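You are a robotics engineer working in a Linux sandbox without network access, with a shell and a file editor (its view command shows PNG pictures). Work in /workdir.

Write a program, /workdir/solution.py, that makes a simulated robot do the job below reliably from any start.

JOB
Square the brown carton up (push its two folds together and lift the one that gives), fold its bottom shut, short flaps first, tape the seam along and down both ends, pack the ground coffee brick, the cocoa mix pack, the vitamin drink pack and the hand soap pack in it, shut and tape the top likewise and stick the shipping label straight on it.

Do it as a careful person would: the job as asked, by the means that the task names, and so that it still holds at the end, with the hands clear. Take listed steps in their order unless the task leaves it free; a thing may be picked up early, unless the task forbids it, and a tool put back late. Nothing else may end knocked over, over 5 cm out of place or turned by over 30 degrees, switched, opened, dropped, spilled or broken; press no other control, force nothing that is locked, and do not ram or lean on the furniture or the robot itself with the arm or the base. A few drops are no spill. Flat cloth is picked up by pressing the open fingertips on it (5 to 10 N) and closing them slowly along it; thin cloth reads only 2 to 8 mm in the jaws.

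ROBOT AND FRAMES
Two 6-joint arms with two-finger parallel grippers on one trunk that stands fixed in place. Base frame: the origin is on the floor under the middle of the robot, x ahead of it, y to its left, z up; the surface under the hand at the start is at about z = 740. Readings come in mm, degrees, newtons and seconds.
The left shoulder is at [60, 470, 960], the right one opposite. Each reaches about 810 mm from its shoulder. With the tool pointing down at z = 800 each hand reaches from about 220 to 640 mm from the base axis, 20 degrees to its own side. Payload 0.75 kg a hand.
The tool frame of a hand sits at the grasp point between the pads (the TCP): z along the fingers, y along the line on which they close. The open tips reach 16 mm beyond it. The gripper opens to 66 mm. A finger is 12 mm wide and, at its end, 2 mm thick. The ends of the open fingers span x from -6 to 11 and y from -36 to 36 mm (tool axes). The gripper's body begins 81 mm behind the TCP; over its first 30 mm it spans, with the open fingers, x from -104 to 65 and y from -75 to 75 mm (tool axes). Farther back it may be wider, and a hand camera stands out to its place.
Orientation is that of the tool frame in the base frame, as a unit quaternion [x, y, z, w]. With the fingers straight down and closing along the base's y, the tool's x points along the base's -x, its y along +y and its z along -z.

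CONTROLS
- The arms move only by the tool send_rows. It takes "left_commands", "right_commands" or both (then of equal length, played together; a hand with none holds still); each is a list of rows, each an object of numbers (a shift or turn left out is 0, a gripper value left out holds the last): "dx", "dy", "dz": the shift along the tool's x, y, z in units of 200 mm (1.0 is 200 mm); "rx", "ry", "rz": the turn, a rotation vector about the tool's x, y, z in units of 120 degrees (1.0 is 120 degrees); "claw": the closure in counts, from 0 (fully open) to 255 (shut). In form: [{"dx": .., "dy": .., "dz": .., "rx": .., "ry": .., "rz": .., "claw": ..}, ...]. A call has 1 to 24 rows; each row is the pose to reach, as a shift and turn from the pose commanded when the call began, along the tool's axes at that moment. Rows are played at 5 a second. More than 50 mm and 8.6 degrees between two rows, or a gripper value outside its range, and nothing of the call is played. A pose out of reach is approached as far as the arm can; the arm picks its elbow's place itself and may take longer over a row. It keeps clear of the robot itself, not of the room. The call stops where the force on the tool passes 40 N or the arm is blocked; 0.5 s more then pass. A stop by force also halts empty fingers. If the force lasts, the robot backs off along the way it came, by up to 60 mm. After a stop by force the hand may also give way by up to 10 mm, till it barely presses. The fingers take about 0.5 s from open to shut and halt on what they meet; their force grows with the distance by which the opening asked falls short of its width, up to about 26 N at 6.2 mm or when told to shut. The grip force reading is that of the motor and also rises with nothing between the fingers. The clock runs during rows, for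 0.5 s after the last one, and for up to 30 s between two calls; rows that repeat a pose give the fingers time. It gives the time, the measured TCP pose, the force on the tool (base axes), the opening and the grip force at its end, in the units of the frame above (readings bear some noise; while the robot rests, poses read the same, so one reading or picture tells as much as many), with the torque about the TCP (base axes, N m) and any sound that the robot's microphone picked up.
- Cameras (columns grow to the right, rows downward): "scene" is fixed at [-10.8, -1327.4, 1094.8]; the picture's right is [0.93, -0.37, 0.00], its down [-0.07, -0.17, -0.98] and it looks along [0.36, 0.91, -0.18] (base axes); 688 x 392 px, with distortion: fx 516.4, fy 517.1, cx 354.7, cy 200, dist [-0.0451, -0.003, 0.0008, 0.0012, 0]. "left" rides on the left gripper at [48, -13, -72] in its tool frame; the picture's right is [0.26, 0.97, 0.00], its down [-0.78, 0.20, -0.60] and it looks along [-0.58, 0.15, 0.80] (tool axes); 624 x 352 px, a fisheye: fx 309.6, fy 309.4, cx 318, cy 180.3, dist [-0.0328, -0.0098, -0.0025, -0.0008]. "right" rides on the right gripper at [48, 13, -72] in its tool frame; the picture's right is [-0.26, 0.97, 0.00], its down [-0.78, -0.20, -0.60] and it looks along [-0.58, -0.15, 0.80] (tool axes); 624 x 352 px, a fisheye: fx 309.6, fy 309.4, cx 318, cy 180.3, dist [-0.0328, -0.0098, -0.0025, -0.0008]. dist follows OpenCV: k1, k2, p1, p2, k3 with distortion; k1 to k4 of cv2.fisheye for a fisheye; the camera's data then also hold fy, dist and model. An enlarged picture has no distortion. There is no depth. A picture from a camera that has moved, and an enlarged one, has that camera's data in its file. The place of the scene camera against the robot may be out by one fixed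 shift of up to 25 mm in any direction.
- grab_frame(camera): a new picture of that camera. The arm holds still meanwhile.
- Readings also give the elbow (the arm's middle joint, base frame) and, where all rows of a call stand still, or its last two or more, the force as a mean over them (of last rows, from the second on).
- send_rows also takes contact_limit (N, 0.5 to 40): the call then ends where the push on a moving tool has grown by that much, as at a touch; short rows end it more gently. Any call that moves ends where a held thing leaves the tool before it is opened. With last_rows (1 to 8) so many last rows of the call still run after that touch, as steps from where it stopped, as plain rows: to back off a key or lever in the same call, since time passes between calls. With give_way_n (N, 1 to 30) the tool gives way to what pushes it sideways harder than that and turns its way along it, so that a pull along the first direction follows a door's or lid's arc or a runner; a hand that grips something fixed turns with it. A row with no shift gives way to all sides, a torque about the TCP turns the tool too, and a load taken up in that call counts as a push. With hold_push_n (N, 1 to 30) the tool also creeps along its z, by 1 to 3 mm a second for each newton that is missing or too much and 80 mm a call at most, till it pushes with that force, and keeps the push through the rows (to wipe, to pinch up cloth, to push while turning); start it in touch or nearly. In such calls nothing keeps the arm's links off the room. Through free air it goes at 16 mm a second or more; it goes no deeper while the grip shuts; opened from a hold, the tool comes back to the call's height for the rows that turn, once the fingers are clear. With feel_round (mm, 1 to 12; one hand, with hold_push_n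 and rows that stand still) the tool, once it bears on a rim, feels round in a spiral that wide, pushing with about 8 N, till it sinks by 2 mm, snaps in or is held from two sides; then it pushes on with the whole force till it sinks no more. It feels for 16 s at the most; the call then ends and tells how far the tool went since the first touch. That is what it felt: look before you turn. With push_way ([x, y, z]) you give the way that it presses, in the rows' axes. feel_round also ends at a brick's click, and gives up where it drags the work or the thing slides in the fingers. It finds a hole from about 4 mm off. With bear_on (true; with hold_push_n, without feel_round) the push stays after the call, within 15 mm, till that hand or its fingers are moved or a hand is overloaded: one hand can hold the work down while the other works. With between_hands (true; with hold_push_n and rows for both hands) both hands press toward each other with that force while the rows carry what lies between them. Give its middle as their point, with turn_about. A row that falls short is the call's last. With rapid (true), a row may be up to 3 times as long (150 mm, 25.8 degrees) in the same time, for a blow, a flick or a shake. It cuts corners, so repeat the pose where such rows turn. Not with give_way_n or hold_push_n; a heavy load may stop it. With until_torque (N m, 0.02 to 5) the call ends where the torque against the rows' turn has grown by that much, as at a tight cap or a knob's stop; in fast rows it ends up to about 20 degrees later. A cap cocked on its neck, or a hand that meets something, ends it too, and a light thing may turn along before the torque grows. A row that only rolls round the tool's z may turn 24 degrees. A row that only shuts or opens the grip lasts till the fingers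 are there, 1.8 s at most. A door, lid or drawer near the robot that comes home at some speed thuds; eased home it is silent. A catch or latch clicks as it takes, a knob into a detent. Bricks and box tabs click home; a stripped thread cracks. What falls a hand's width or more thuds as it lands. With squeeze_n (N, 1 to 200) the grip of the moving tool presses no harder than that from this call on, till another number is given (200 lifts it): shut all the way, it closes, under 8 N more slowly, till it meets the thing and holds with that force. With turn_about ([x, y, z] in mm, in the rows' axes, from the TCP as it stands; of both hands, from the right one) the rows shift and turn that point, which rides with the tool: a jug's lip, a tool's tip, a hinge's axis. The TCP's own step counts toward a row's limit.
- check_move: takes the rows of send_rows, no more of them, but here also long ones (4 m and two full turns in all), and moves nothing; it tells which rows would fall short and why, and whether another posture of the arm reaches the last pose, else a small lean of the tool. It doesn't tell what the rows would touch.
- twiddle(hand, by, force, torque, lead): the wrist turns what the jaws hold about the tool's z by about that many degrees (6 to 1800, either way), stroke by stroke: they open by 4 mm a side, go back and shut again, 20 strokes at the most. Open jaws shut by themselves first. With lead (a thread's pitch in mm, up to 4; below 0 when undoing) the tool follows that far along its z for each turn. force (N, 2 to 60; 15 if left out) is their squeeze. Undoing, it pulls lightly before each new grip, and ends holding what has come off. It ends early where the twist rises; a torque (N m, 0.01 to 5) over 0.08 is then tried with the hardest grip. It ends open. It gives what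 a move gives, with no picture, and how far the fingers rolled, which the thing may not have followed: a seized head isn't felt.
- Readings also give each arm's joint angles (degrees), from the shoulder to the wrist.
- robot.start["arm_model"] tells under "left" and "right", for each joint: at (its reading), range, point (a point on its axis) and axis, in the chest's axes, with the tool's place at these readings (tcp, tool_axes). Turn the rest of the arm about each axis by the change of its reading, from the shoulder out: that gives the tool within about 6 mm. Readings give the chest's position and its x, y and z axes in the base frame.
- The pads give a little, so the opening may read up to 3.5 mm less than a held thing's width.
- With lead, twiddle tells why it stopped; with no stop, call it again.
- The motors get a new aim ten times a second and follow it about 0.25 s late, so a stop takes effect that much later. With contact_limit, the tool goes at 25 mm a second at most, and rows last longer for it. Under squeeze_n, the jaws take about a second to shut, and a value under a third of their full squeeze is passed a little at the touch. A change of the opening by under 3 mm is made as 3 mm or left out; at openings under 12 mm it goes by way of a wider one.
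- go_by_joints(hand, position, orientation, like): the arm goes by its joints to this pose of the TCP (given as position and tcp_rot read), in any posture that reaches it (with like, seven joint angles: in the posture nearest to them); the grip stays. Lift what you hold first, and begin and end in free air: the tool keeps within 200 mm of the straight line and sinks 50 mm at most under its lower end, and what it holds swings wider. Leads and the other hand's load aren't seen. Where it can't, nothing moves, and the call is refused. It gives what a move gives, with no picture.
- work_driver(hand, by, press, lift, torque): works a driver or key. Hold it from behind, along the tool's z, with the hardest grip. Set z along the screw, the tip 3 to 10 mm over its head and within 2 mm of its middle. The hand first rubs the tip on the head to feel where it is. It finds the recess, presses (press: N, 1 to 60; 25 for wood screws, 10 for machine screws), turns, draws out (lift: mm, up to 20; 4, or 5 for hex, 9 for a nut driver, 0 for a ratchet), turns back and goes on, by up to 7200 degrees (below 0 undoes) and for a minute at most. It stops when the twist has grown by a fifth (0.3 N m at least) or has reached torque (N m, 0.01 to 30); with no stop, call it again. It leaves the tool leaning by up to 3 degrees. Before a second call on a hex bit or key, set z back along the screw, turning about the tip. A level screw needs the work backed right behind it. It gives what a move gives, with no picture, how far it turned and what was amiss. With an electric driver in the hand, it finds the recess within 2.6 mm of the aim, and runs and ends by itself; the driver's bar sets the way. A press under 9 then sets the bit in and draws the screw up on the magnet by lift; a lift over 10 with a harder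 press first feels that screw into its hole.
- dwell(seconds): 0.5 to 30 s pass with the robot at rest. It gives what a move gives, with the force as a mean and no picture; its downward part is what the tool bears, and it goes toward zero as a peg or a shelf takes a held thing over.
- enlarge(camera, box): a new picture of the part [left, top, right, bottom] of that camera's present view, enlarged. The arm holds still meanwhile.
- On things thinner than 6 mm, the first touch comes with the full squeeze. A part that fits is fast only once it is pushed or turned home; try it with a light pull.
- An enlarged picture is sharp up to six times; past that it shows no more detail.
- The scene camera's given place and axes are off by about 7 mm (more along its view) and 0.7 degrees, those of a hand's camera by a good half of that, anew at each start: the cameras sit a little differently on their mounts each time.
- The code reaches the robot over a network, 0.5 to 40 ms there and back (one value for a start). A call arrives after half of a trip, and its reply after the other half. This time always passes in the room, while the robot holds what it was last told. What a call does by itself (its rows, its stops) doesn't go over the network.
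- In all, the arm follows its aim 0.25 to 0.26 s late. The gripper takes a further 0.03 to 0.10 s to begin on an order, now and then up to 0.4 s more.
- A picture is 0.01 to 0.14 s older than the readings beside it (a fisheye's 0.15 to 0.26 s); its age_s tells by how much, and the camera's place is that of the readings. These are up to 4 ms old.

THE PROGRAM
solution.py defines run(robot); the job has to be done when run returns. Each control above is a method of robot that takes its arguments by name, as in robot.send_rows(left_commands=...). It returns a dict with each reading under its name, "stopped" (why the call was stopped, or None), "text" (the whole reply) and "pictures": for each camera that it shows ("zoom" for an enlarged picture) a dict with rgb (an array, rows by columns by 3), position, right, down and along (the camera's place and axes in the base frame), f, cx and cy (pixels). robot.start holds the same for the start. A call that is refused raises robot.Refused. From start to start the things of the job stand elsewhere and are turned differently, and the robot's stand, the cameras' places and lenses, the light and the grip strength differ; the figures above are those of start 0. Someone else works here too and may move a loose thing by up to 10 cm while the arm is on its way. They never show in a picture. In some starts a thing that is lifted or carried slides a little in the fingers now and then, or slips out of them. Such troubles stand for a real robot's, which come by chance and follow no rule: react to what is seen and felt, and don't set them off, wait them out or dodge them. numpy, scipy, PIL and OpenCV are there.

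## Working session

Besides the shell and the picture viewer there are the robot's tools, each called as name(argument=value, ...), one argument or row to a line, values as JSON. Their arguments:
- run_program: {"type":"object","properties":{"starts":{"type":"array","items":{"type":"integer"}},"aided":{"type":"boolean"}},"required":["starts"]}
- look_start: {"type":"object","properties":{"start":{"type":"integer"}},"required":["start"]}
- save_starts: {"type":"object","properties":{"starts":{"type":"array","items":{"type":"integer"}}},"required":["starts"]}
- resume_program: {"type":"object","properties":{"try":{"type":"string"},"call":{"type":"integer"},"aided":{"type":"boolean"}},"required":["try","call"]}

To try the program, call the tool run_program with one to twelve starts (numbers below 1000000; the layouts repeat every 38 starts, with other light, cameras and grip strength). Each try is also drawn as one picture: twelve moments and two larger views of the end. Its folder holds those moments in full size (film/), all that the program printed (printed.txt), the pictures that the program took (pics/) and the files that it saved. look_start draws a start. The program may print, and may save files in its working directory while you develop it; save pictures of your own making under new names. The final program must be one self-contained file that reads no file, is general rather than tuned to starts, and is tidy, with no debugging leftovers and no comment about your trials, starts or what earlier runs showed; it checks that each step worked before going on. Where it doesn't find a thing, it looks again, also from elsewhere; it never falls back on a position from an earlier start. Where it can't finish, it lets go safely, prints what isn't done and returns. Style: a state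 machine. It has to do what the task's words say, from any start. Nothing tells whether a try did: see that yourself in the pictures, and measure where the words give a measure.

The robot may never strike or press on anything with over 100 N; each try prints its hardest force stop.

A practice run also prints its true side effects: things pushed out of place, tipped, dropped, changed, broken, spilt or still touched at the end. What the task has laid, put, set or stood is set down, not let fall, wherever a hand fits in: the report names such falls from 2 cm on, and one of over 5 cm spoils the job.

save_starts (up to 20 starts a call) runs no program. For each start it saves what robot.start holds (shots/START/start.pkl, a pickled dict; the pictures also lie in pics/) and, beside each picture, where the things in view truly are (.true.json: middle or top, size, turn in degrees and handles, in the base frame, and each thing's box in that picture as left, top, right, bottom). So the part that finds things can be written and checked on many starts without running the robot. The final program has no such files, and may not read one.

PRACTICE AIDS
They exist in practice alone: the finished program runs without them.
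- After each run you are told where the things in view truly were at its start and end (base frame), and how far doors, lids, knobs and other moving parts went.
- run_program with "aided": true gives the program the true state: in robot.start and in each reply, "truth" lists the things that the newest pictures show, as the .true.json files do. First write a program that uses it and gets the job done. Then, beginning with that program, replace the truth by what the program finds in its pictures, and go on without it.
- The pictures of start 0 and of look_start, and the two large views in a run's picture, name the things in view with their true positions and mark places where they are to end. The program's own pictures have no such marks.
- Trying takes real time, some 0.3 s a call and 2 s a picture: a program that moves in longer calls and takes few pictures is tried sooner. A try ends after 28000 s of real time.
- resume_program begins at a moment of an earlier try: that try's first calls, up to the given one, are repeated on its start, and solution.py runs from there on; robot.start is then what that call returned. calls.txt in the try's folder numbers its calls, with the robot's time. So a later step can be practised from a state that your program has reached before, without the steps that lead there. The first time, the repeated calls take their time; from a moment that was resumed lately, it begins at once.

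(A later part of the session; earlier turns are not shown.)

```bash
cd /workdir; cat src/a_*.py src/b_*.py
```

```text
"""Squares a flat carton, tapes its bottom, packs it, tapes its top and labels it.

The job is a state machine (class Job, at the end). Before it come the geometry, the model of the
things, the arms' motion and the measurements that are made in the hand cameras' pictures.
Lengths are in mm, angles in degrees and forces in N; a pose is a 4 x 4 matrix in the base frame.
"""
import copy
import itertools
import math
from collections import Counter, namedtuple
from enum import Enum, auto

import cv2
import numpy as np
from scipy.spatial.transform import Rotation

X, Y, Z = np.eye(3)
LEFT, RIGHT = "left", "right"
SIDES = (LEFT, RIGHT)
SIGN = {LEFT: 1, RIGHT: -1}
TABLE = 740.0


class Trouble(Exception):
    """A step did not go as planned."""


# ---------------------------------------------------------------------------------------------
# Geometry
# ---------------------------------------------------------------------------------------------

def vec(*values):
    return np.array(values, float)


def norm(v):
    return float(np.linalg.norm(v))


def unit(v):
    return np.asarray(v, float) / norm(v)


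def sincos(angle):
    return math.sin(math.radians(angle)), math.cos(math.radians(angle))


def wrap(angle, period=360):
    return (angle + period / 2) % period - period / 2


def rot(axis, angle):
    x, y, z = unit(axis)
    s, c = sincos(angle)
    k = 1 - c
    return np.array([[c + x * x * k, x * y * k - z * s, x * z * k + y * s],
                     [x * y * k + z * s, c + y * y * k, y * z * k - x * s],
                     [x * z * k - y * s, y * z * k + x * s, c + z * z * k]])


def turn_vector(R):
    return np.degrees(Rotation.from_matrix(R).as_rotvec())


def turn_matrix(v):
    return rot(v, norm(v)) if norm(v) > 1e-9 else np.eye(3)


def pose(place=(0, 0, 0), R=None):
    M = np.eye(4)
    M[:3, 3] = place
    if R is not None:
        M[:3, :3] = R
    return M


def flat_pose(x, y, yaw, z=TABLE):
    return pose((x, y, z), rot(Z, yaw))


def yaw_of(M):
    return math.degrees(math.atan2(M[1, 0], M[0, 0]))


def inv(M):
    return pose(-M[:3, :3].T @ M[:3, 3], M[:3, :3].T)


def at(M, points):
    return np.asarray(points, float) @ M[:3, :3].T + M[:3, 3]


def shift(M, by):
    return pose(M[:3, 3] + by, M[:3, :3])


def backed(M, distance):
    """The tool pose M drawn back along the fingers."""
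    return shift(M, -distance * M[:3, 2])


def about(M, point, axis, angle):
    R = rot(axis, angle)
    return pose(point + R @ (M[:3, 3] - point), R @ M[:3, :3])


def aim(z, x):
    """The orientation with this z axis whose x axis is nearest to x."""
    z = unit(z)
    x = unit(x - z * (x @ z))
    return np.column_stack([x, np.cross(z, x), z])


def leant(toward, angle, x):
    """Fingers down, with the hand's body leant toward a level direction."""
    s, c = sincos(angle)
    return aim(-s * unit(toward) - c * Z, x)


def placed(point, R, tool_point):
    """The tool pose with orientation R that puts a point of the tool at the given place."""
    return pose(point - R @ tool_point, R)


def gap_between(A, B):
    cosine = (np.trace(A[:3, :3].T @ B[:3, :3]) - 1) / 2
    return norm(A[:3, 3] - B[:3, 3]), math.degrees(math.acos(min(1.0, max(-1.0, cosine))))


def between(A, B, shares):
    turn = turn_vector(A[:3, :3].T @ B[:3, :3])
    return [pose(A[:3, 3] + (B[:3, 3] - A[:3, 3]) * t, A[:3, :3] @ turn_matrix(turn * t)) for t in shares]


def dense(way, step=25, turn=10):
    """Poses in small steps along a way of straight lines."""
    poses = way[:1]
    for A, B in zip(way, way[1:]):
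        count = max(1, math.ceil(max(np.divide(gap_between(A, B), (step, turn)))))
        poses += between(A, B, np.arange(1, count + 1) / count)
    return poses


def box(M, x, y, z):
    """A box that spans the given ranges in frame M, as (pose of its middle, half sizes)."""
    ranges = np.array([x, y, z], float)
    return M @ pose(ranges.mean(1)), np.abs(ranges[:, 1] - ranges[:, 0]) / 2


def grown(boxes, by):
    return [(M, half + by) for M, half in boxes]


def rod(a, b, radius):
    """A square bar from a to b."""
    R = aim(b - a, X if abs(unit(b - a)[0]) < 0.8 else Y)
    return box(pose(a, R), (-radius, radius), (-radius, radius), (0, norm(b - a)))


def skin(boxes, step=20):
    """Points all over the surface of the boxes."""
    points = []
    for M, half in boxes:
        axes = [np.linspace(-1, 1, max(2, int(math.ceil(2 * h / step)) + 1)) for h in half]
        grid = np.stack(np.meshgrid(*axes), -1).reshape(-1, 3)
        points.append(at(M, grid[np.abs(grid).max(1) > 0.999] * half))
    return np.concatenate(points)


def distances(points, M, half):
    """From each point to a box, below zero inside of it."""
    d = np.abs((points - M[:3, 3]) @ M[:3, :3]) - half
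    return np.sqrt((np.maximum(d, 0) ** 2).sum(-1)) + np.minimum(d.max(-1), 0)


def clearance(points, boxes, enough=100.0):
    """The least distance from the points to the boxes, up to enough."""
    middle = points.mean(0)
    radius = np.linalg.norm(points - middle, axis=1).max()
    for M, half in boxes:
        if distances(middle, M, half) - radius < enough:
            enough = min(enough, distances(points, M, half).min())
    return enough


def hidden(eye, points, boxes, slack=1.0):
    """Which points have a box between them and the eye."""
    way = points - eye
    end = 1 - slack / np.linalg.norm(way, axis=1)
    blocked = np.zeros(len(points), bool)
    for M, half in boxes:
        start = (eye - M[:3, 3]) @ M[:3, :3]
        along = way @ M[:3, :3]
        along = np.where(np.abs(along) < 1e-9, 1e-9, along)
        a, b = (-half - start) / along, (half - start) / along
        enter, leave = np.minimum(a, b).max(1), np.maximum(a, b).min(1)
        blocked |= (enter < leave) & (leave > 0) & (enter < end)
    return blocked


# ---------------------------------------------------------------------------------------------
# Kinematics
# ---------------------------------------------------------------------------------------------

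SHOULDER = {LEFT: vec(60, 470, 960), RIGHT: vec(60, -470, 960)}
UPPER_ARM, FOREARM, WRIST_TO_TCP = vec(60, 0, 300), 300.0, 200.0
JOINT_RANGE = np.array([[-175, 175], [-104, 70], [2, 178], [-175, 175], [-105, 126], [-175, 175]], float)
TOOL_AXES = np.array([[0, 0, 1], [0, 1, 0], [-1, 0, 0]], float)
TIP = vec(2.5, 0, 16)
OPEN, SHUT, FULL_SQUEEZE = 66.0, 0.0, 200


def links(side, q):
    """The tool's pose, and a point on each joint's axis with that axis."""
    s = -SIGN[side]
    R0 = rot(Z, s * q[0])
    elbow = SHOULDER[side] + R0 @ rot(Y, q[1]) @ UPPER_ARM
    R2 = R0 @ rot(Y, q[1] + q[2] - 90)
    wrist = elbow + FOREARM * R2[:, 0]
    R3 = R2 @ rot(X, s * q[3])
    R5 = R3 @ rot(Y, q[4]) @ rot(X, s * q[5])
    points = np.array([SHOULDER[side], SHOULDER[side], elbow, wrist, wrist, wrist])
    axes = np.array([s * Z, R0[:, 1], R0[:, 1], s * R2[:, 0], R3[:, 1], s * R5[:, 0]])
    return pose(wrist + WRIST_TO_TCP * R5[:, 0], R5 @ TOOL_AXES), points, axes


def forward(side, q):
    return links(side, q)[0]


def jacobian(side, q):
    """The tool's shift (mm) and turn (rad) for one rad at each joint."""
    tool, points, axes = links(side, q)
    return np.vstack([np.cross(axes, tool[:3, 3] - points).T, axes.T])


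def inverse(side, M):
    """The two sets of joint angles for a tool pose; none if it is out of reach."""
    s = -SIGN[side]
    w = M[:3, 3] - WRIST_TO_TCP * M[:3, 2] - SHOULDER[side]
    upper, d = norm(UPPER_ARM), norm(w)
    if not 30 < d < upper + FOREARM - 0.1:
        return []
    bend = math.degrees(math.atan2(UPPER_ARM[0], UPPER_ARM[2]))
    q0 = math.degrees(math.atan2(w[1], w[0]))
    q1 = 90 - bend - math.degrees(math.asin(w[2] / d) + math.acos((upper**2 + d**2 - FOREARM**2) / (2 * upper * d)))
    q2 = 180 + bend - math.degrees(math.acos((upper**2 + FOREARM**2 - d**2) / (2 * upper * FOREARM)))
    R = (rot(Z, q0) @ rot(Y, q1 + q2 - 90)).T @ M[:3, :3] @ TOOL_AXES.T
    q3 = math.degrees(math.atan2(R[1, 0], -R[2, 0]))
    q4 = math.degrees(math.acos(min(1.0, max(-1.0, R[0, 0]))))
    q5 = math.degrees(math.atan2(R[0, 1], R[0, 2]))
    return [vec(s * q0, q1, q2, s * q3, q4, s * q5), vec(s * q0, q1, q2, s * wrap(q3 + 180), -q4, s * wrap(q5 + 180))]


def joint_margin(q):
    return float(np.minimum(q - JOINT_RANGE[:, 0], JOINT_RANGE[:, 1] - q).min())


def reach(side, M):
    """How far the wrist is from the shoulder."""
    return norm(M[:3, 3] - WRIST_TO_TCP * M[:3, 2] - SHOULDER[side])


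def nominal_mount(side):
    s = SIGN[side]
    return pose((48, -13 * s, -72), aim(vec(-0.58, 0.15 * s, 0.8), vec(0.26 * s, 0.97, 0)))


def finger_boxes(M, opening, spare=0.0):
    sections = (((16, 0), (-6, 11), 7), ((0, -20), (-12, 15), 15), ((-20, -40), (-17, 20), 28),
                ((-40, -81), (-22, 24), 35))
    return [box(M, (x[0] - spare, x[1] + spare), (s * (opening / 2 - spare), s * (opening / 2 + thick + spare)),
                (z[0] + spare, z[1])) for s in (-1, 1) for z, x, thick in sections]


def hand_boxes(M, opening):
    return finger_boxes(M, opening) + [
        box(M, (-30, 30), (-75, 75), (-81, -108)),      # rail
        box(M, (-104, -30), (-23, 23), (-81, -138)),    # housing
        box(M, (30, 65), (-26, 26), (-62, -111)),       # camera
        box(M, (-38, 38), (-38, 38), (-108, -225))]     # wrist


# ---------------------------------------------------------------------------------------------
# The things
# ---------------------------------------------------------------------------------------------

# A part is a box. Its kind tells which outline a picture shows of it: "solid" (its silhouette),
# "sheet" (its broad face), "disc" (the circle on its top) or None; its tint names its colour.
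Part = namedtuple("Part", "place half kind tint")


def part(M, x, y, z, kind=None, tint=None):
    return Part(*box(M, x, y, z), kind, tint)


def span(size):
    return -size / 2, size / 2


class Thing:
    """Something whose place is measured. Its first three values are x, y and yaw."""

    name = tint = top = None
    period = 360
    weight, centre = 0.0, vec(0, 0, 0)

    def __init__(self, *values):
        self.values = vec(*values)

    def frame(self, values=None):
        return flat_pose(*(self.values if values is None else values)[:3])

    def parts(self, values):
        raise NotImplementedError

    def boxes(self, values=None):
        return [(p.place, p.half) for p in self.parts(self.values if values is None else values)]

    def landmarks(self):
        return skin([(p.place, p.half) for p in self.parts(self.values) if p.kind], 500)

    def middle(self):
        corners = skin(self.boxes(), 500)
        return (corners.min(0) + corners.max(0)) / 2

    def doubt(self):
        """How far each value may be from where it is expected."""
        return vec(40, 40, 20)

    def reversed(self):
        return self.changed(np.r_[self.values[:2], wrap(self.values[2] + 180)])

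    def changed(self, values):
        twin = copy.copy(self)
        twin.values = np.array(values, float)
        return twin


class Pack(Thing):
    period, hand, squeeze = 180, LEFT, 12

    def __init__(self, name, tint, size, quarter):
        super().__init__(0, 0, 0)
        self.name, self.tint, self.size, self.quarter = name, tint, size, quarter
        self.thickness, self.opening = size[1], min(OPEN, size[1] + 14)
        self.floor, self.packed = TABLE, False

    @property
    def top(self):
        return self.floor + self.size[2]

    def frame(self, values=None):
        return flat_pose(*(self.values if values is None else values), self.floor)

    def parts(self, values):
        return [part(self.frame(values), span(self.size[0]), span(self.size[1]), (0, self.size[2]), "solid", self.tint)]


class Feeder(Thing):
    """The label feeder. Its frame is under the label's middle, with x from the free end into the feeder."""

    name, tint, top, period = "label feeder", "white", TABLE + 75.5, 180
    LABEL = (114, 76)

    def __init__(self):
        super().__init__(0, 0, 0)
        self.has_label = True

    def parts(self, values):
        M = self.frame(values)
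        label = part(M, span(self.LABEL[0]), span(self.LABEL[1]), (75, 75.5), "sheet", self.tint)
        return [part(M, (-33, 85), span(120), (0, 74))] + [label] * self.has_label


class Gun(Thing):
    """The tape gun. Its frame is in the roller's middle, with x from the handle toward the roller."""

    name, tint, top = "tape gun", "red", TABLE + 52
    hand, squeeze, thickness, opening = RIGHT, FULL_SQUEEZE, 22, 42
    weight, centre = 4.1, vec(-125, 48, 0)

    def __init__(self):
        super().__init__(0, 0, 0)

    def frame(self, values=None):
        return flat_pose(*(self.values if values is None else values), TABLE + 29)

    def parts(self, values):
        M = self.frame(values)
        roll = M @ pose((-104, 60, 0))
        return [part(roll, span(76), span(76), (22, 24), "disc", self.tint),
                part(M, (-293, -165), (22.5, 44.5), span(16), "solid", self.tint),
                part(roll, span(100), span(100), (-29, 22)),
                part(M, (-50, 11), (-11, 30), span(56))]


class Carton(Thing):
    """The carton. Its values: x, y, yaw, the angle between its walls, and the inward angles of the four upper flaps.

    Lying, its frame is under the front wall's middle, with x toward the fold that gives and y toward the top
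    flaps. Standing, it is under the carton's middle, with x along the seam, away from the robot.
    """

    name, tint, top, period = "carton", "card", TABLE + 10, 180
    LENGTH, WIDTH, HEIGHT, FLAP, BOARD, FLOOR = 220, 150, 101, 76, 3.6, 7.6
    WALL, FAR, NEAR, LEFT_FLAP, RIGHT_FLAP = 3, 4, 5, 6, 7
    LONG_FLAP = {LEFT: LEFT_FLAP, RIGHT: RIGHT_FLAP}

    def __init__(self):
        super().__init__(0, 0, 0, 2, 0, 0, 0, 0)
        self.stance = "flat"    # then "tube" (lying), "upturned" (standing on its top flaps) and "upright"

    def lies(self):
        return self.stance in ("flat", "tube")

    def rim(self):
        """The height of the upper long flaps' hinges over the table."""
        return self.HEIGHT + (2.5 if self.stance == "upright" else self.FLAP)

    def mouth(self, values=None):
        """The frame in the middle between the upper long flaps' hinges, or, lying, between the bottom flaps'."""
        values = self.values if values is None else values
        if not self.lies():
            return self.frame(values) @ pose(self.rim() * Z)
        s, c = sincos(values[self.WALL])
        middle = (c * self.WIDTH / 2, -self.HEIGHT / 2, self.BOARD + s * self.WIDTH / 2)
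        return self.frame(values) @ pose(middle, rot(X, 90))

    def doubt(self):
        return np.r_[40, 40, 20, {"flat": [0] * 5, "tube": [20] + [0] * 4}.get(self.stance, [8] + [20] * 4)]

    def hinges(self, values=None):
        """For each upper flap, its hinge's frame (x along it, y inward, z up) and its wall's length."""
        values = self.values if values is None else values
        s, c = sincos(values[self.WALL])
        along, across, mouth = X * self.LENGTH / 2, vec(c, s, 0) * self.WIDTH / 2, self.mouth(values)
        sides = {self.FAR: (along - 4 * Z, across), self.NEAR: (-along - 4 * Z, -across),
                 self.LEFT_FLAP: (across, -along), self.RIGHT_FLAP: (-across, along)}
        return {flap: (mouth @ pose(middle, aim(Z, half)) @ pose(-self.BOARD / 2 * Y), 2 * norm(half))
                for flap, (middle, half) in sides.items()}

    def flap(self, flap, angle=None):
        """An upper flap's frame, at its present or at another angle: x along its hinge, z toward its edge."""
        return self.hinges()[flap][0] @ pose(R=rot(X, -(self.values[flap] if angle is None else angle)))

    def moved(self, spot, stance=None, wall=None, flaps=None):
        """The carton as it would be at another spot (x, y, yaw) or in another shape."""
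        twin = self.changed(np.r_[spot, self.values[self.WALL] if wall is None else wall,
                                  self.values[self.FAR:] if flaps is None else flaps])
        twin.stance = stance or self.stance
        return twin

    def centred(self, middle, yaw):
        """The flat carton with the middle of its outline at this place."""
        return self.moved((*(middle[:2] - rot(Z, yaw)[:2, 0] * self.WIDTH / 2), yaw))

    def reversed(self):
        """The flat carton that has the same outline, but lies the other way round."""
        return self.centred(self.middle(), wrap(self.values[2] + 180))

    def parts(self, values):
        parts, board = [], span(self.BOARD)
        for flap, (hinge, length) in self.hinges(values).items():
            height = self.HEIGHT - (0 if length > self.WIDTH + 1 else 8)
            upper = hinge @ pose(R=rot(X, -values[flap]))
            lower = hinge @ pose(-height * Z, rot(X, 90 if self.stance == "upright" else 0))
            parts += [part(hinge, span(length), board, (-height, 0), "sheet", self.tint),
                      part(upper, span(length - 6), board, (0, self.FLAP), "sheet", self.tint),
                      part(lower, span(length - 6), board, (-self.FLAP, 0), "sheet", self.tint)]
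        return parts


class Held(Thing):
    """A thing in a hand. Its values are the shift and turn, in the tool's frame, by which it has slid."""

    def __init__(self, thing, arm, taken):
        super().__init__(*np.zeros(6))
        self.thing, self.arm, self.name, self.tint = thing.changed(thing.values), arm, thing.name, thing.tint
        self.taken = taken

    def in_tool(self, values=None):
        values = self.values if values is None else values
        return pose(values[:3], turn_matrix(values[3:])) @ self.taken

    def frame(self, values=None):
        return self.arm.tool() @ self.in_tool(values)

    def hand_for(self, M):
        """The tool pose that brings the thing's frame to M."""
        return M @ inv(self.in_tool())

    def parts(self, values):
        M = self.frame(values) @ inv(self.thing.frame())
        return [p._replace(place=M @ p.place) for p in self.thing.parts(self.thing.values)]

    def doubt(self):
        return vec(8, 2, 8, 3, 10, 3)
```

```bash
cd /workdir; cat src/c_*.py
```

```text
# ---------------------------------------------------------------------------------------------
# The arms
# ---------------------------------------------------------------------------------------------

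STIFFNESS = vec(2.8, 4.5, 4.3, 0.9, 1.45, 0.25)     # N m for a degree
FRICTION = vec(0.17, 0.38, 0.29, 0.12, 0.22, 0.17)  # degrees by which a joint trails its command
LOADED_FRICTION = vec(0, 1.68, 0.69, 0, 0, 0)       # and how much more for each metre of the wrist's lever
SAG = np.array([[0, 1.21, 0, 0, 0, 0],              # degrees for each metre of the lever of elbow, wrist and TCP
                [0, 1.43, 1.23, 0, 0, 0],
                [0, 1.08, 0, 2.6, 1.35, 0]])
ROW_LENGTH, ROW_TURN, ROW_JOINT_TURN, ROWS_PER_CALL = 49.0, 8.5, 10.0, 24
SWEEP = vec(8, 8, 6, 3, 4, 2)                       # about how many mm the hand moves for a degree
ROOM = 24.0                                         # kept between a travelling hand and all else


class Stopped(Trouble):
    """The robot ended a move early."""


def tool_pose(side, q, errors):
    """The true tool pose; errors: six joint offsets, the shoulder's shift, the camera's shift and turn."""
    return shift(forward(side, q + errors[:6]), errors[6:9])


def camera_pose(side, q, errors):
    return tool_pose(side, q, errors) @ nominal_mount(side) @ pose(errors[9:12], turn_matrix(errors[12:15]))


class Arm:
    """What is known of one arm: its readings, its errors and what it was last told."""

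    def __init__(self, side, reply):
        self.side = side
        self.errors = np.zeros(15)
        self.trim = np.zeros(6)     # added to the joint goals so that the arm comes to rest on them
        self.drift = np.zeros(6)    # the way each joint last turned, -1 to 1
        self.forces = []            # (force, point of the tool) that the arm is to exert
        self.held = None            # what it carries
        self.opening = OPEN
        self.card = (0.22, 0.32)    # the carton's colour in this hand's camera
        self.read(reply)
        self.rest_here()

    def read(self, reply):
        side = self.side
        self.reported = pose(reply[side + "_position"], Rotation.from_quat(reply[side + "_tcp_rot"]).as_matrix())
        q = np.delete(np.array(reply[side + "_joint angles"], float), 2)
        J = np.radians(jacobian(side, q)[:3])
        miss = self.reported[:3, 3] - forward(side, q)[:3, 3]
        self.q = q + np.clip(J.T @ np.linalg.solve(J @ J.T + np.eye(3), miss), -0.1, 0.1)
        self.force = np.array(reply.get(side + "_mean force", reply[side + "_wrist_force"]), float)
        self.width = reply[side + "_grip_width"]

    def rest_here(self):
        """Takes the present pose for the commanded one, as the robot does after a stop."""
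        self.commanded = self.reported
        self.goal_q = self.q.copy()
        self.aimed_q = self.goal_q + self.trim

    def tool(self, q=None):
        return tool_pose(self.side, self.q if q is None else q, self.errors)

    def goal(self):
        return self.tool(self.goal_q)

    def lag(self):
        return self.tool()[:3, 3] - self.goal()[:3, 3]

    def exert(self, force=None, point=(0, 0, 0)):
        self.forces = [] if force is None else [(force, point)]

    def postures(self, M):
        return [q - self.errors[:6] for q in inverse(self.side, shift(M, -self.errors[6:9]))]

    def follow(self, poses, q):
        """The joint angles for a row of poses, each as near as can be to those before."""
        track = []
        for M in poses:
            options = [q + wrap(option - q) for option in self.postures(M)]
            if not options:
                raise Trouble(f"the {self.side} arm cannot reach {M[:3, 3].round()}")
            q = min(options, key=lambda option: np.abs(option - q).sum())
            if joint_margin(q) < 2:
                raise Trouble(f"the {self.side} arm meets a joint's limit at {M[:3, 3].round()}")
            track.append(q)
        return track

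    def command(self, q):
        """The pose to command so that the soft joints come to q and exert the wanted forces."""
        aimed = q + self.trim
        self.drift = np.clip(self.drift + (aimed - self.aimed_q) / 0.12, -1, 1)
        self.goal_q, self.aimed_q = q, aimed
        M, joints, axes = links(self.side, q + self.errors[:6])

        def torques(force, place):
            return (np.cross(place - joints, force) * axes).sum(1) / 1000

        levers = np.array([torques(Z, place) for place in (joints[2], joints[3], M[:3, 3])])
        loads = [(held.thing.weight * Z, at(held.in_tool(), held.thing.centre)) for held in [self.held] if held]
        bends = (SAG * levers).sum(0) + sum(torques(force, at(M, point)) / STIFFNESS for force, point in self.forces + loads)
        return forward(self.side, aimed + bends + self.drift * (FRICTION + LOADED_FRICTION * np.abs(levers[1])))

    def posture_for(self, way):
        """The best joint angles to begin a way with, and how awkward the way is; None if it cannot be gone."""
        poses, options = dense(way), []
        for q in self.postures(way[0]):
            try:
                track = np.array([q] + self.follow(poses, q))
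            except Trouble:
                continue
            strains = (15 - min(joint_margin(q) for q in track), np.abs(np.diff(track, axis=0)).max() - 20,
                       max(reach(self.side, M) for M in poses) - 550, 16 - np.abs(track[:, 4]).min())
            options.append((np.abs(q - self.goal_q).sum() / 4 + np.maximum(strains, 0) @ (10, 3, 2, 6), q))
        return min(options, key=lambda option: option[0], default=None)

    def body(self, opening=None):
        """The boxes of the hand and of what it carries, in the tool's frame."""
        carried = [(inv(self.tool()) @ place, half) for place, half in self.held.boxes()] if self.held else []
        return hand_boxes(np.eye(4), self.opening if opening is None else opening) + carried

    def forearm(self, q):
        return links(self.side, q + self.errors[:6])[1][2:4] + self.errors[6:9]

    def boxes(self):
        return [(self.tool() @ place, half) for place, half in self.body()] + [rod(*self.forearm(self.q), 38)]

    def route(self, goal, obstacles, opening=None):
        """Postures that lead to the goal with room to spare; only near its ends may a route pass closer."""
        start, points = self.goal_q, skin(self.body(opening) + self.body(), 25)

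        def room(q):
            forearm = np.linspace(*self.forearm(q), 8)
            return min(clearance(at(self.tool(q), points), obstacles, 40), clearance(forearm, obstacles, 80) - 40)

        def raised(q, height):
            options = self.postures(shift(self.tool(q), height * Z))
            return min(options, key=lambda option: np.abs(option - q).sum(), default=q - height / 8 * np.eye(6)[1])

        def shortfall(corners, bearable):
            track = np.concatenate([np.linspace(a, b, 2 + int(np.abs(b - a) @ SWEEP / 30))
                                    for a, b in zip(corners, corners[1:])])
            worst = 0
            for q in track[rng.permutation(len(track))]:
                wanted = min([ROOM] + [gap - 3 + np.abs(q - end) @ SWEEP / 8 for end, gap in ends])
                worst = max(worst, wanted - room(q) if joint_margin(q) > 2 else 1e3)
                if worst >= bearable:
                    break
            return worst

        rng, ends = np.random.default_rng(1), [(q, room(q)) for q in (start, goal)]
        routes = [[]] + [[raised(start, a), raised(goal, b)] for a in (0, 60, 140, 240) for b in (0, 60, 140, 240)]
        for _ in range(60):
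            via = start + (goal - start) * rng.random(6) + rng.normal((0, -20, -5, 0, 0, 0), (18, 15, 20, 25, 25, 25))
            routes.append([raised(start, rng.uniform(0, 150)), via, raised(goal, rng.uniform(0, 150))])
        routes.sort(key=lambda vias: (np.abs(np.diff([start] + vias + [goal], axis=0)) @ SWEEP).sum())
        best, least = None, ROOM / 2
        for vias in routes:
            missing = shortfall([start] + vias + [goal], least)
            if missing < least:
                best, least = vias + [goal], missing
            if least == 0:
                break
        if best is None:
            raise Trouble(f"the {self.side} arm has no free way to {self.tool(goal)[:3, 3].round()}")
        return best


def other(side):
    return RIGHT if side == LEFT else LEFT


def listed(poses):
    return poses if isinstance(poses, list) else [poses]


class Rig:
    """Moves the two arms in true base coordinates."""

    def __init__(self, robot):
        self.robot = robot
        self.arms = {side: Arm(side, robot.start) for side in SIDES}
        self.heard = []

    def __getitem__(self, side):
        return self.arms[side]

    def call(self, name, **arguments):
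        try:
            reply = getattr(self.robot, name)(**arguments)
        except self.robot.Refused as refusal:
            raise Trouble(f"{name} was refused: {refusal}") from refusal
        if "left_position" in reply:
            for arm in self.arms.values():
                arm.read(reply)
        self.heard += [line for line in reply["text"].split("\n") if line.startswith("heard")]
        return reply

    def wake(self, side):
        """A short move by joints, after which the commanded pose is known."""
        arm = self[side]
        M = shift(arm.reported, 10 * Z)
        self.call("go_by_joints", hand=side, position=M[:3, 3].tolist(), like=np.insert(arm.q, 2, 0).tolist(),
                  orientation=Rotation.from_matrix(M[:3, :3]).as_quat().tolist())
        arm.rest_here()
        arm.commanded = M

    def play(self, tracks, openings=None, **options):
        """Plays joint goals, one a row. An opening is one value or a list with one for each row."""
        count = max(len(track) for track in tracks.values())
        steps = {side: [] for side in tracks}
        last = {side: self[side].commanded for side in tracks}
        row, short = 0, False
        while row < count or short:
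            short = False
            for side, track in tracks.items():
                M = self[side].command(track[min(row, len(track) - 1)])
                length, turn = gap_between(last[side], M)
                excess = max(length / ROW_LENGTH, turn / ROW_TURN)
                if excess > 1:
                    M, short = between(last[side], M, [1 / excess])[0], True
                wanted = listed((openings or {}).get(side, [None]))
                steps[side].append((M, wanted[min(row, len(wanted) - 1)]))
                last[side] = M
            row += 1
        for first in range(0, row, ROWS_PER_CALL):
            self.send({side: steps[side][first:first + ROWS_PER_CALL] for side in tracks}, options)

    def send(self, steps, options):
        commands = {}
        for side, poses in steps.items():
            arm, rows = self[side], []
            for M, opening in poses:
                D = inv(arm.commanded) @ M
                row = dict(zip(("dx", "dy", "dz", "rx", "ry", "rz"),
                               np.r_[D[:3, 3] / 200, turn_vector(D[:3, :3]) / 120].tolist()))
                if opening is not None:
                    arm.opening = float(np.clip(opening, SHUT, OPEN))
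                    row["claw"] = 255 * (1 - arm.opening / OPEN)
                rows.append(row)
            commands[side + "_commands"] = rows
        reply = self.call("send_rows", **commands, **options)
        for side, poses in steps.items():
            self[side].commanded = poses[-1][0]
            if reply["stopped"]:
                self[side].rest_here()
        if reply["stopped"]:
            raise Stopped(reply["stopped"])

    def move(self, ways, step=30, turn=6.5, openings=None, **options):
        """Straight lines through the poses of each side, by step mm and turn degrees a row at most."""
        ways = {side: listed(way) for side, way in ways.items()}
        tracks = {side: [self[side].goal_q] for side in ways}
        for leg in range(max(len(way) for way in ways.values())):
            ends = {side: (self[side].tool(tracks[side][-1]), way[min(leg, len(way) - 1)]) for side, way in ways.items()}
            gaps = np.array([gap_between(*pair) for pair in ends.values()])
            count = max(1, math.ceil((gaps / (step, turn)).max() - 1e-3))
            for _ in range(3):
                shares = np.arange(1, count + 1) / count
                legs = {side: self[side].follow(between(*ends[side], shares), tracks[side][-1]) for side in ways}
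                fastest = max(np.abs(np.diff([tracks[side][-1]] + legs[side], axis=0)).max() for side in ways)
                if fastest < 1.5 * ROW_JOINT_TURN:
                    break
                count *= 2
            for side in ways:
                tracks[side] += legs[side]
        self.play({side: track[1:] for side, track in tracks.items()}, openings, **options)

    def swing(self, routes, step=36, openings=None):
        """Straight lines in joint space through the postures of each side."""
        fine, rows = {}, {}
        for side, route in routes.items():
            corners = [self[side].goal_q] + list(route)
            fine[side] = np.concatenate([np.linspace(a, b, 25) for a, b in zip(corners, corners[1:])])
            tools = [self[side].tool(q) for q in fine[side]]
            costs = np.array([gap_between(A, B) for A, B in zip(tools, tools[1:])]) / (step, step / 5)
            joints = np.abs(np.diff(fine[side], axis=0)).max(1) / ROW_JOINT_TURN
            rows[side] = np.r_[0, np.cumsum(np.maximum(costs.max(1), joints) + 1e-9)]
        count = max(1, math.ceil(max(r[-1] for r in rows.values())))
        shares = np.arange(1, count + 1) / count
        self.play({side: list(np.column_stack([np.interp(shares * rows[side][-1], rows[side], joint)
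                                               for joint in fine[side].T])) for side in routes}, openings)

    def travel(self, side, q, obstacles, opening=None, step=36):
        route = self[side].route(q, obstacles + self[other(side)].boxes(), opening)
        self.swing({side: route}, step, None if opening is None else {side: opening})

    def stay(self, sides, rows=1, openings=None, **options):
        self.play({side: [self[side].goal_q] * rows for side in sides}, openings, **options)

    def grip(self, side, opening, rows=2, **options):
        self.stay([side], rows, {side: opening}, **options)

    def settle(self, *sides, within=1.8, along=None):
        """Trims the commands till the tools rest on their goals, or do so along one axis. For free hands."""
        weights = vec(1, 1, 1, 150, 150, 150)
        for _ in range(3 if along is None else 7):
            off = []
            for side in sides:
                arm = self[side]
                now, goal = arm.tool(), arm.goal()
                length, turn = gap_between(now, goal)
                miss = np.r_[-arm.lag(), np.radians(turn_vector(goal[:3, :3] @ now[:3, :3].T))]
                if along is not None:
                    length, turn, miss = abs(miss[:3] @ along), 0, np.r_[along * (miss[:3] @ along), 0, 0, 0]
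                if length > within or turn > within / 1.5:
                    J = jacobian(side, arm.goal_q) * weights[:, None]
                    change = np.degrees(np.linalg.solve(J.T @ J + 30**2 * np.eye(6), J.T @ (miss * weights)))
                    arm.trim = np.clip(arm.trim + 0.8 * change, -4, 4)
                    off.append(side)
            if not off:
                return
            self.stay(off)

    def picture(self, side):
        return self.call("grab_frame", camera=side)["pictures"][side]
```

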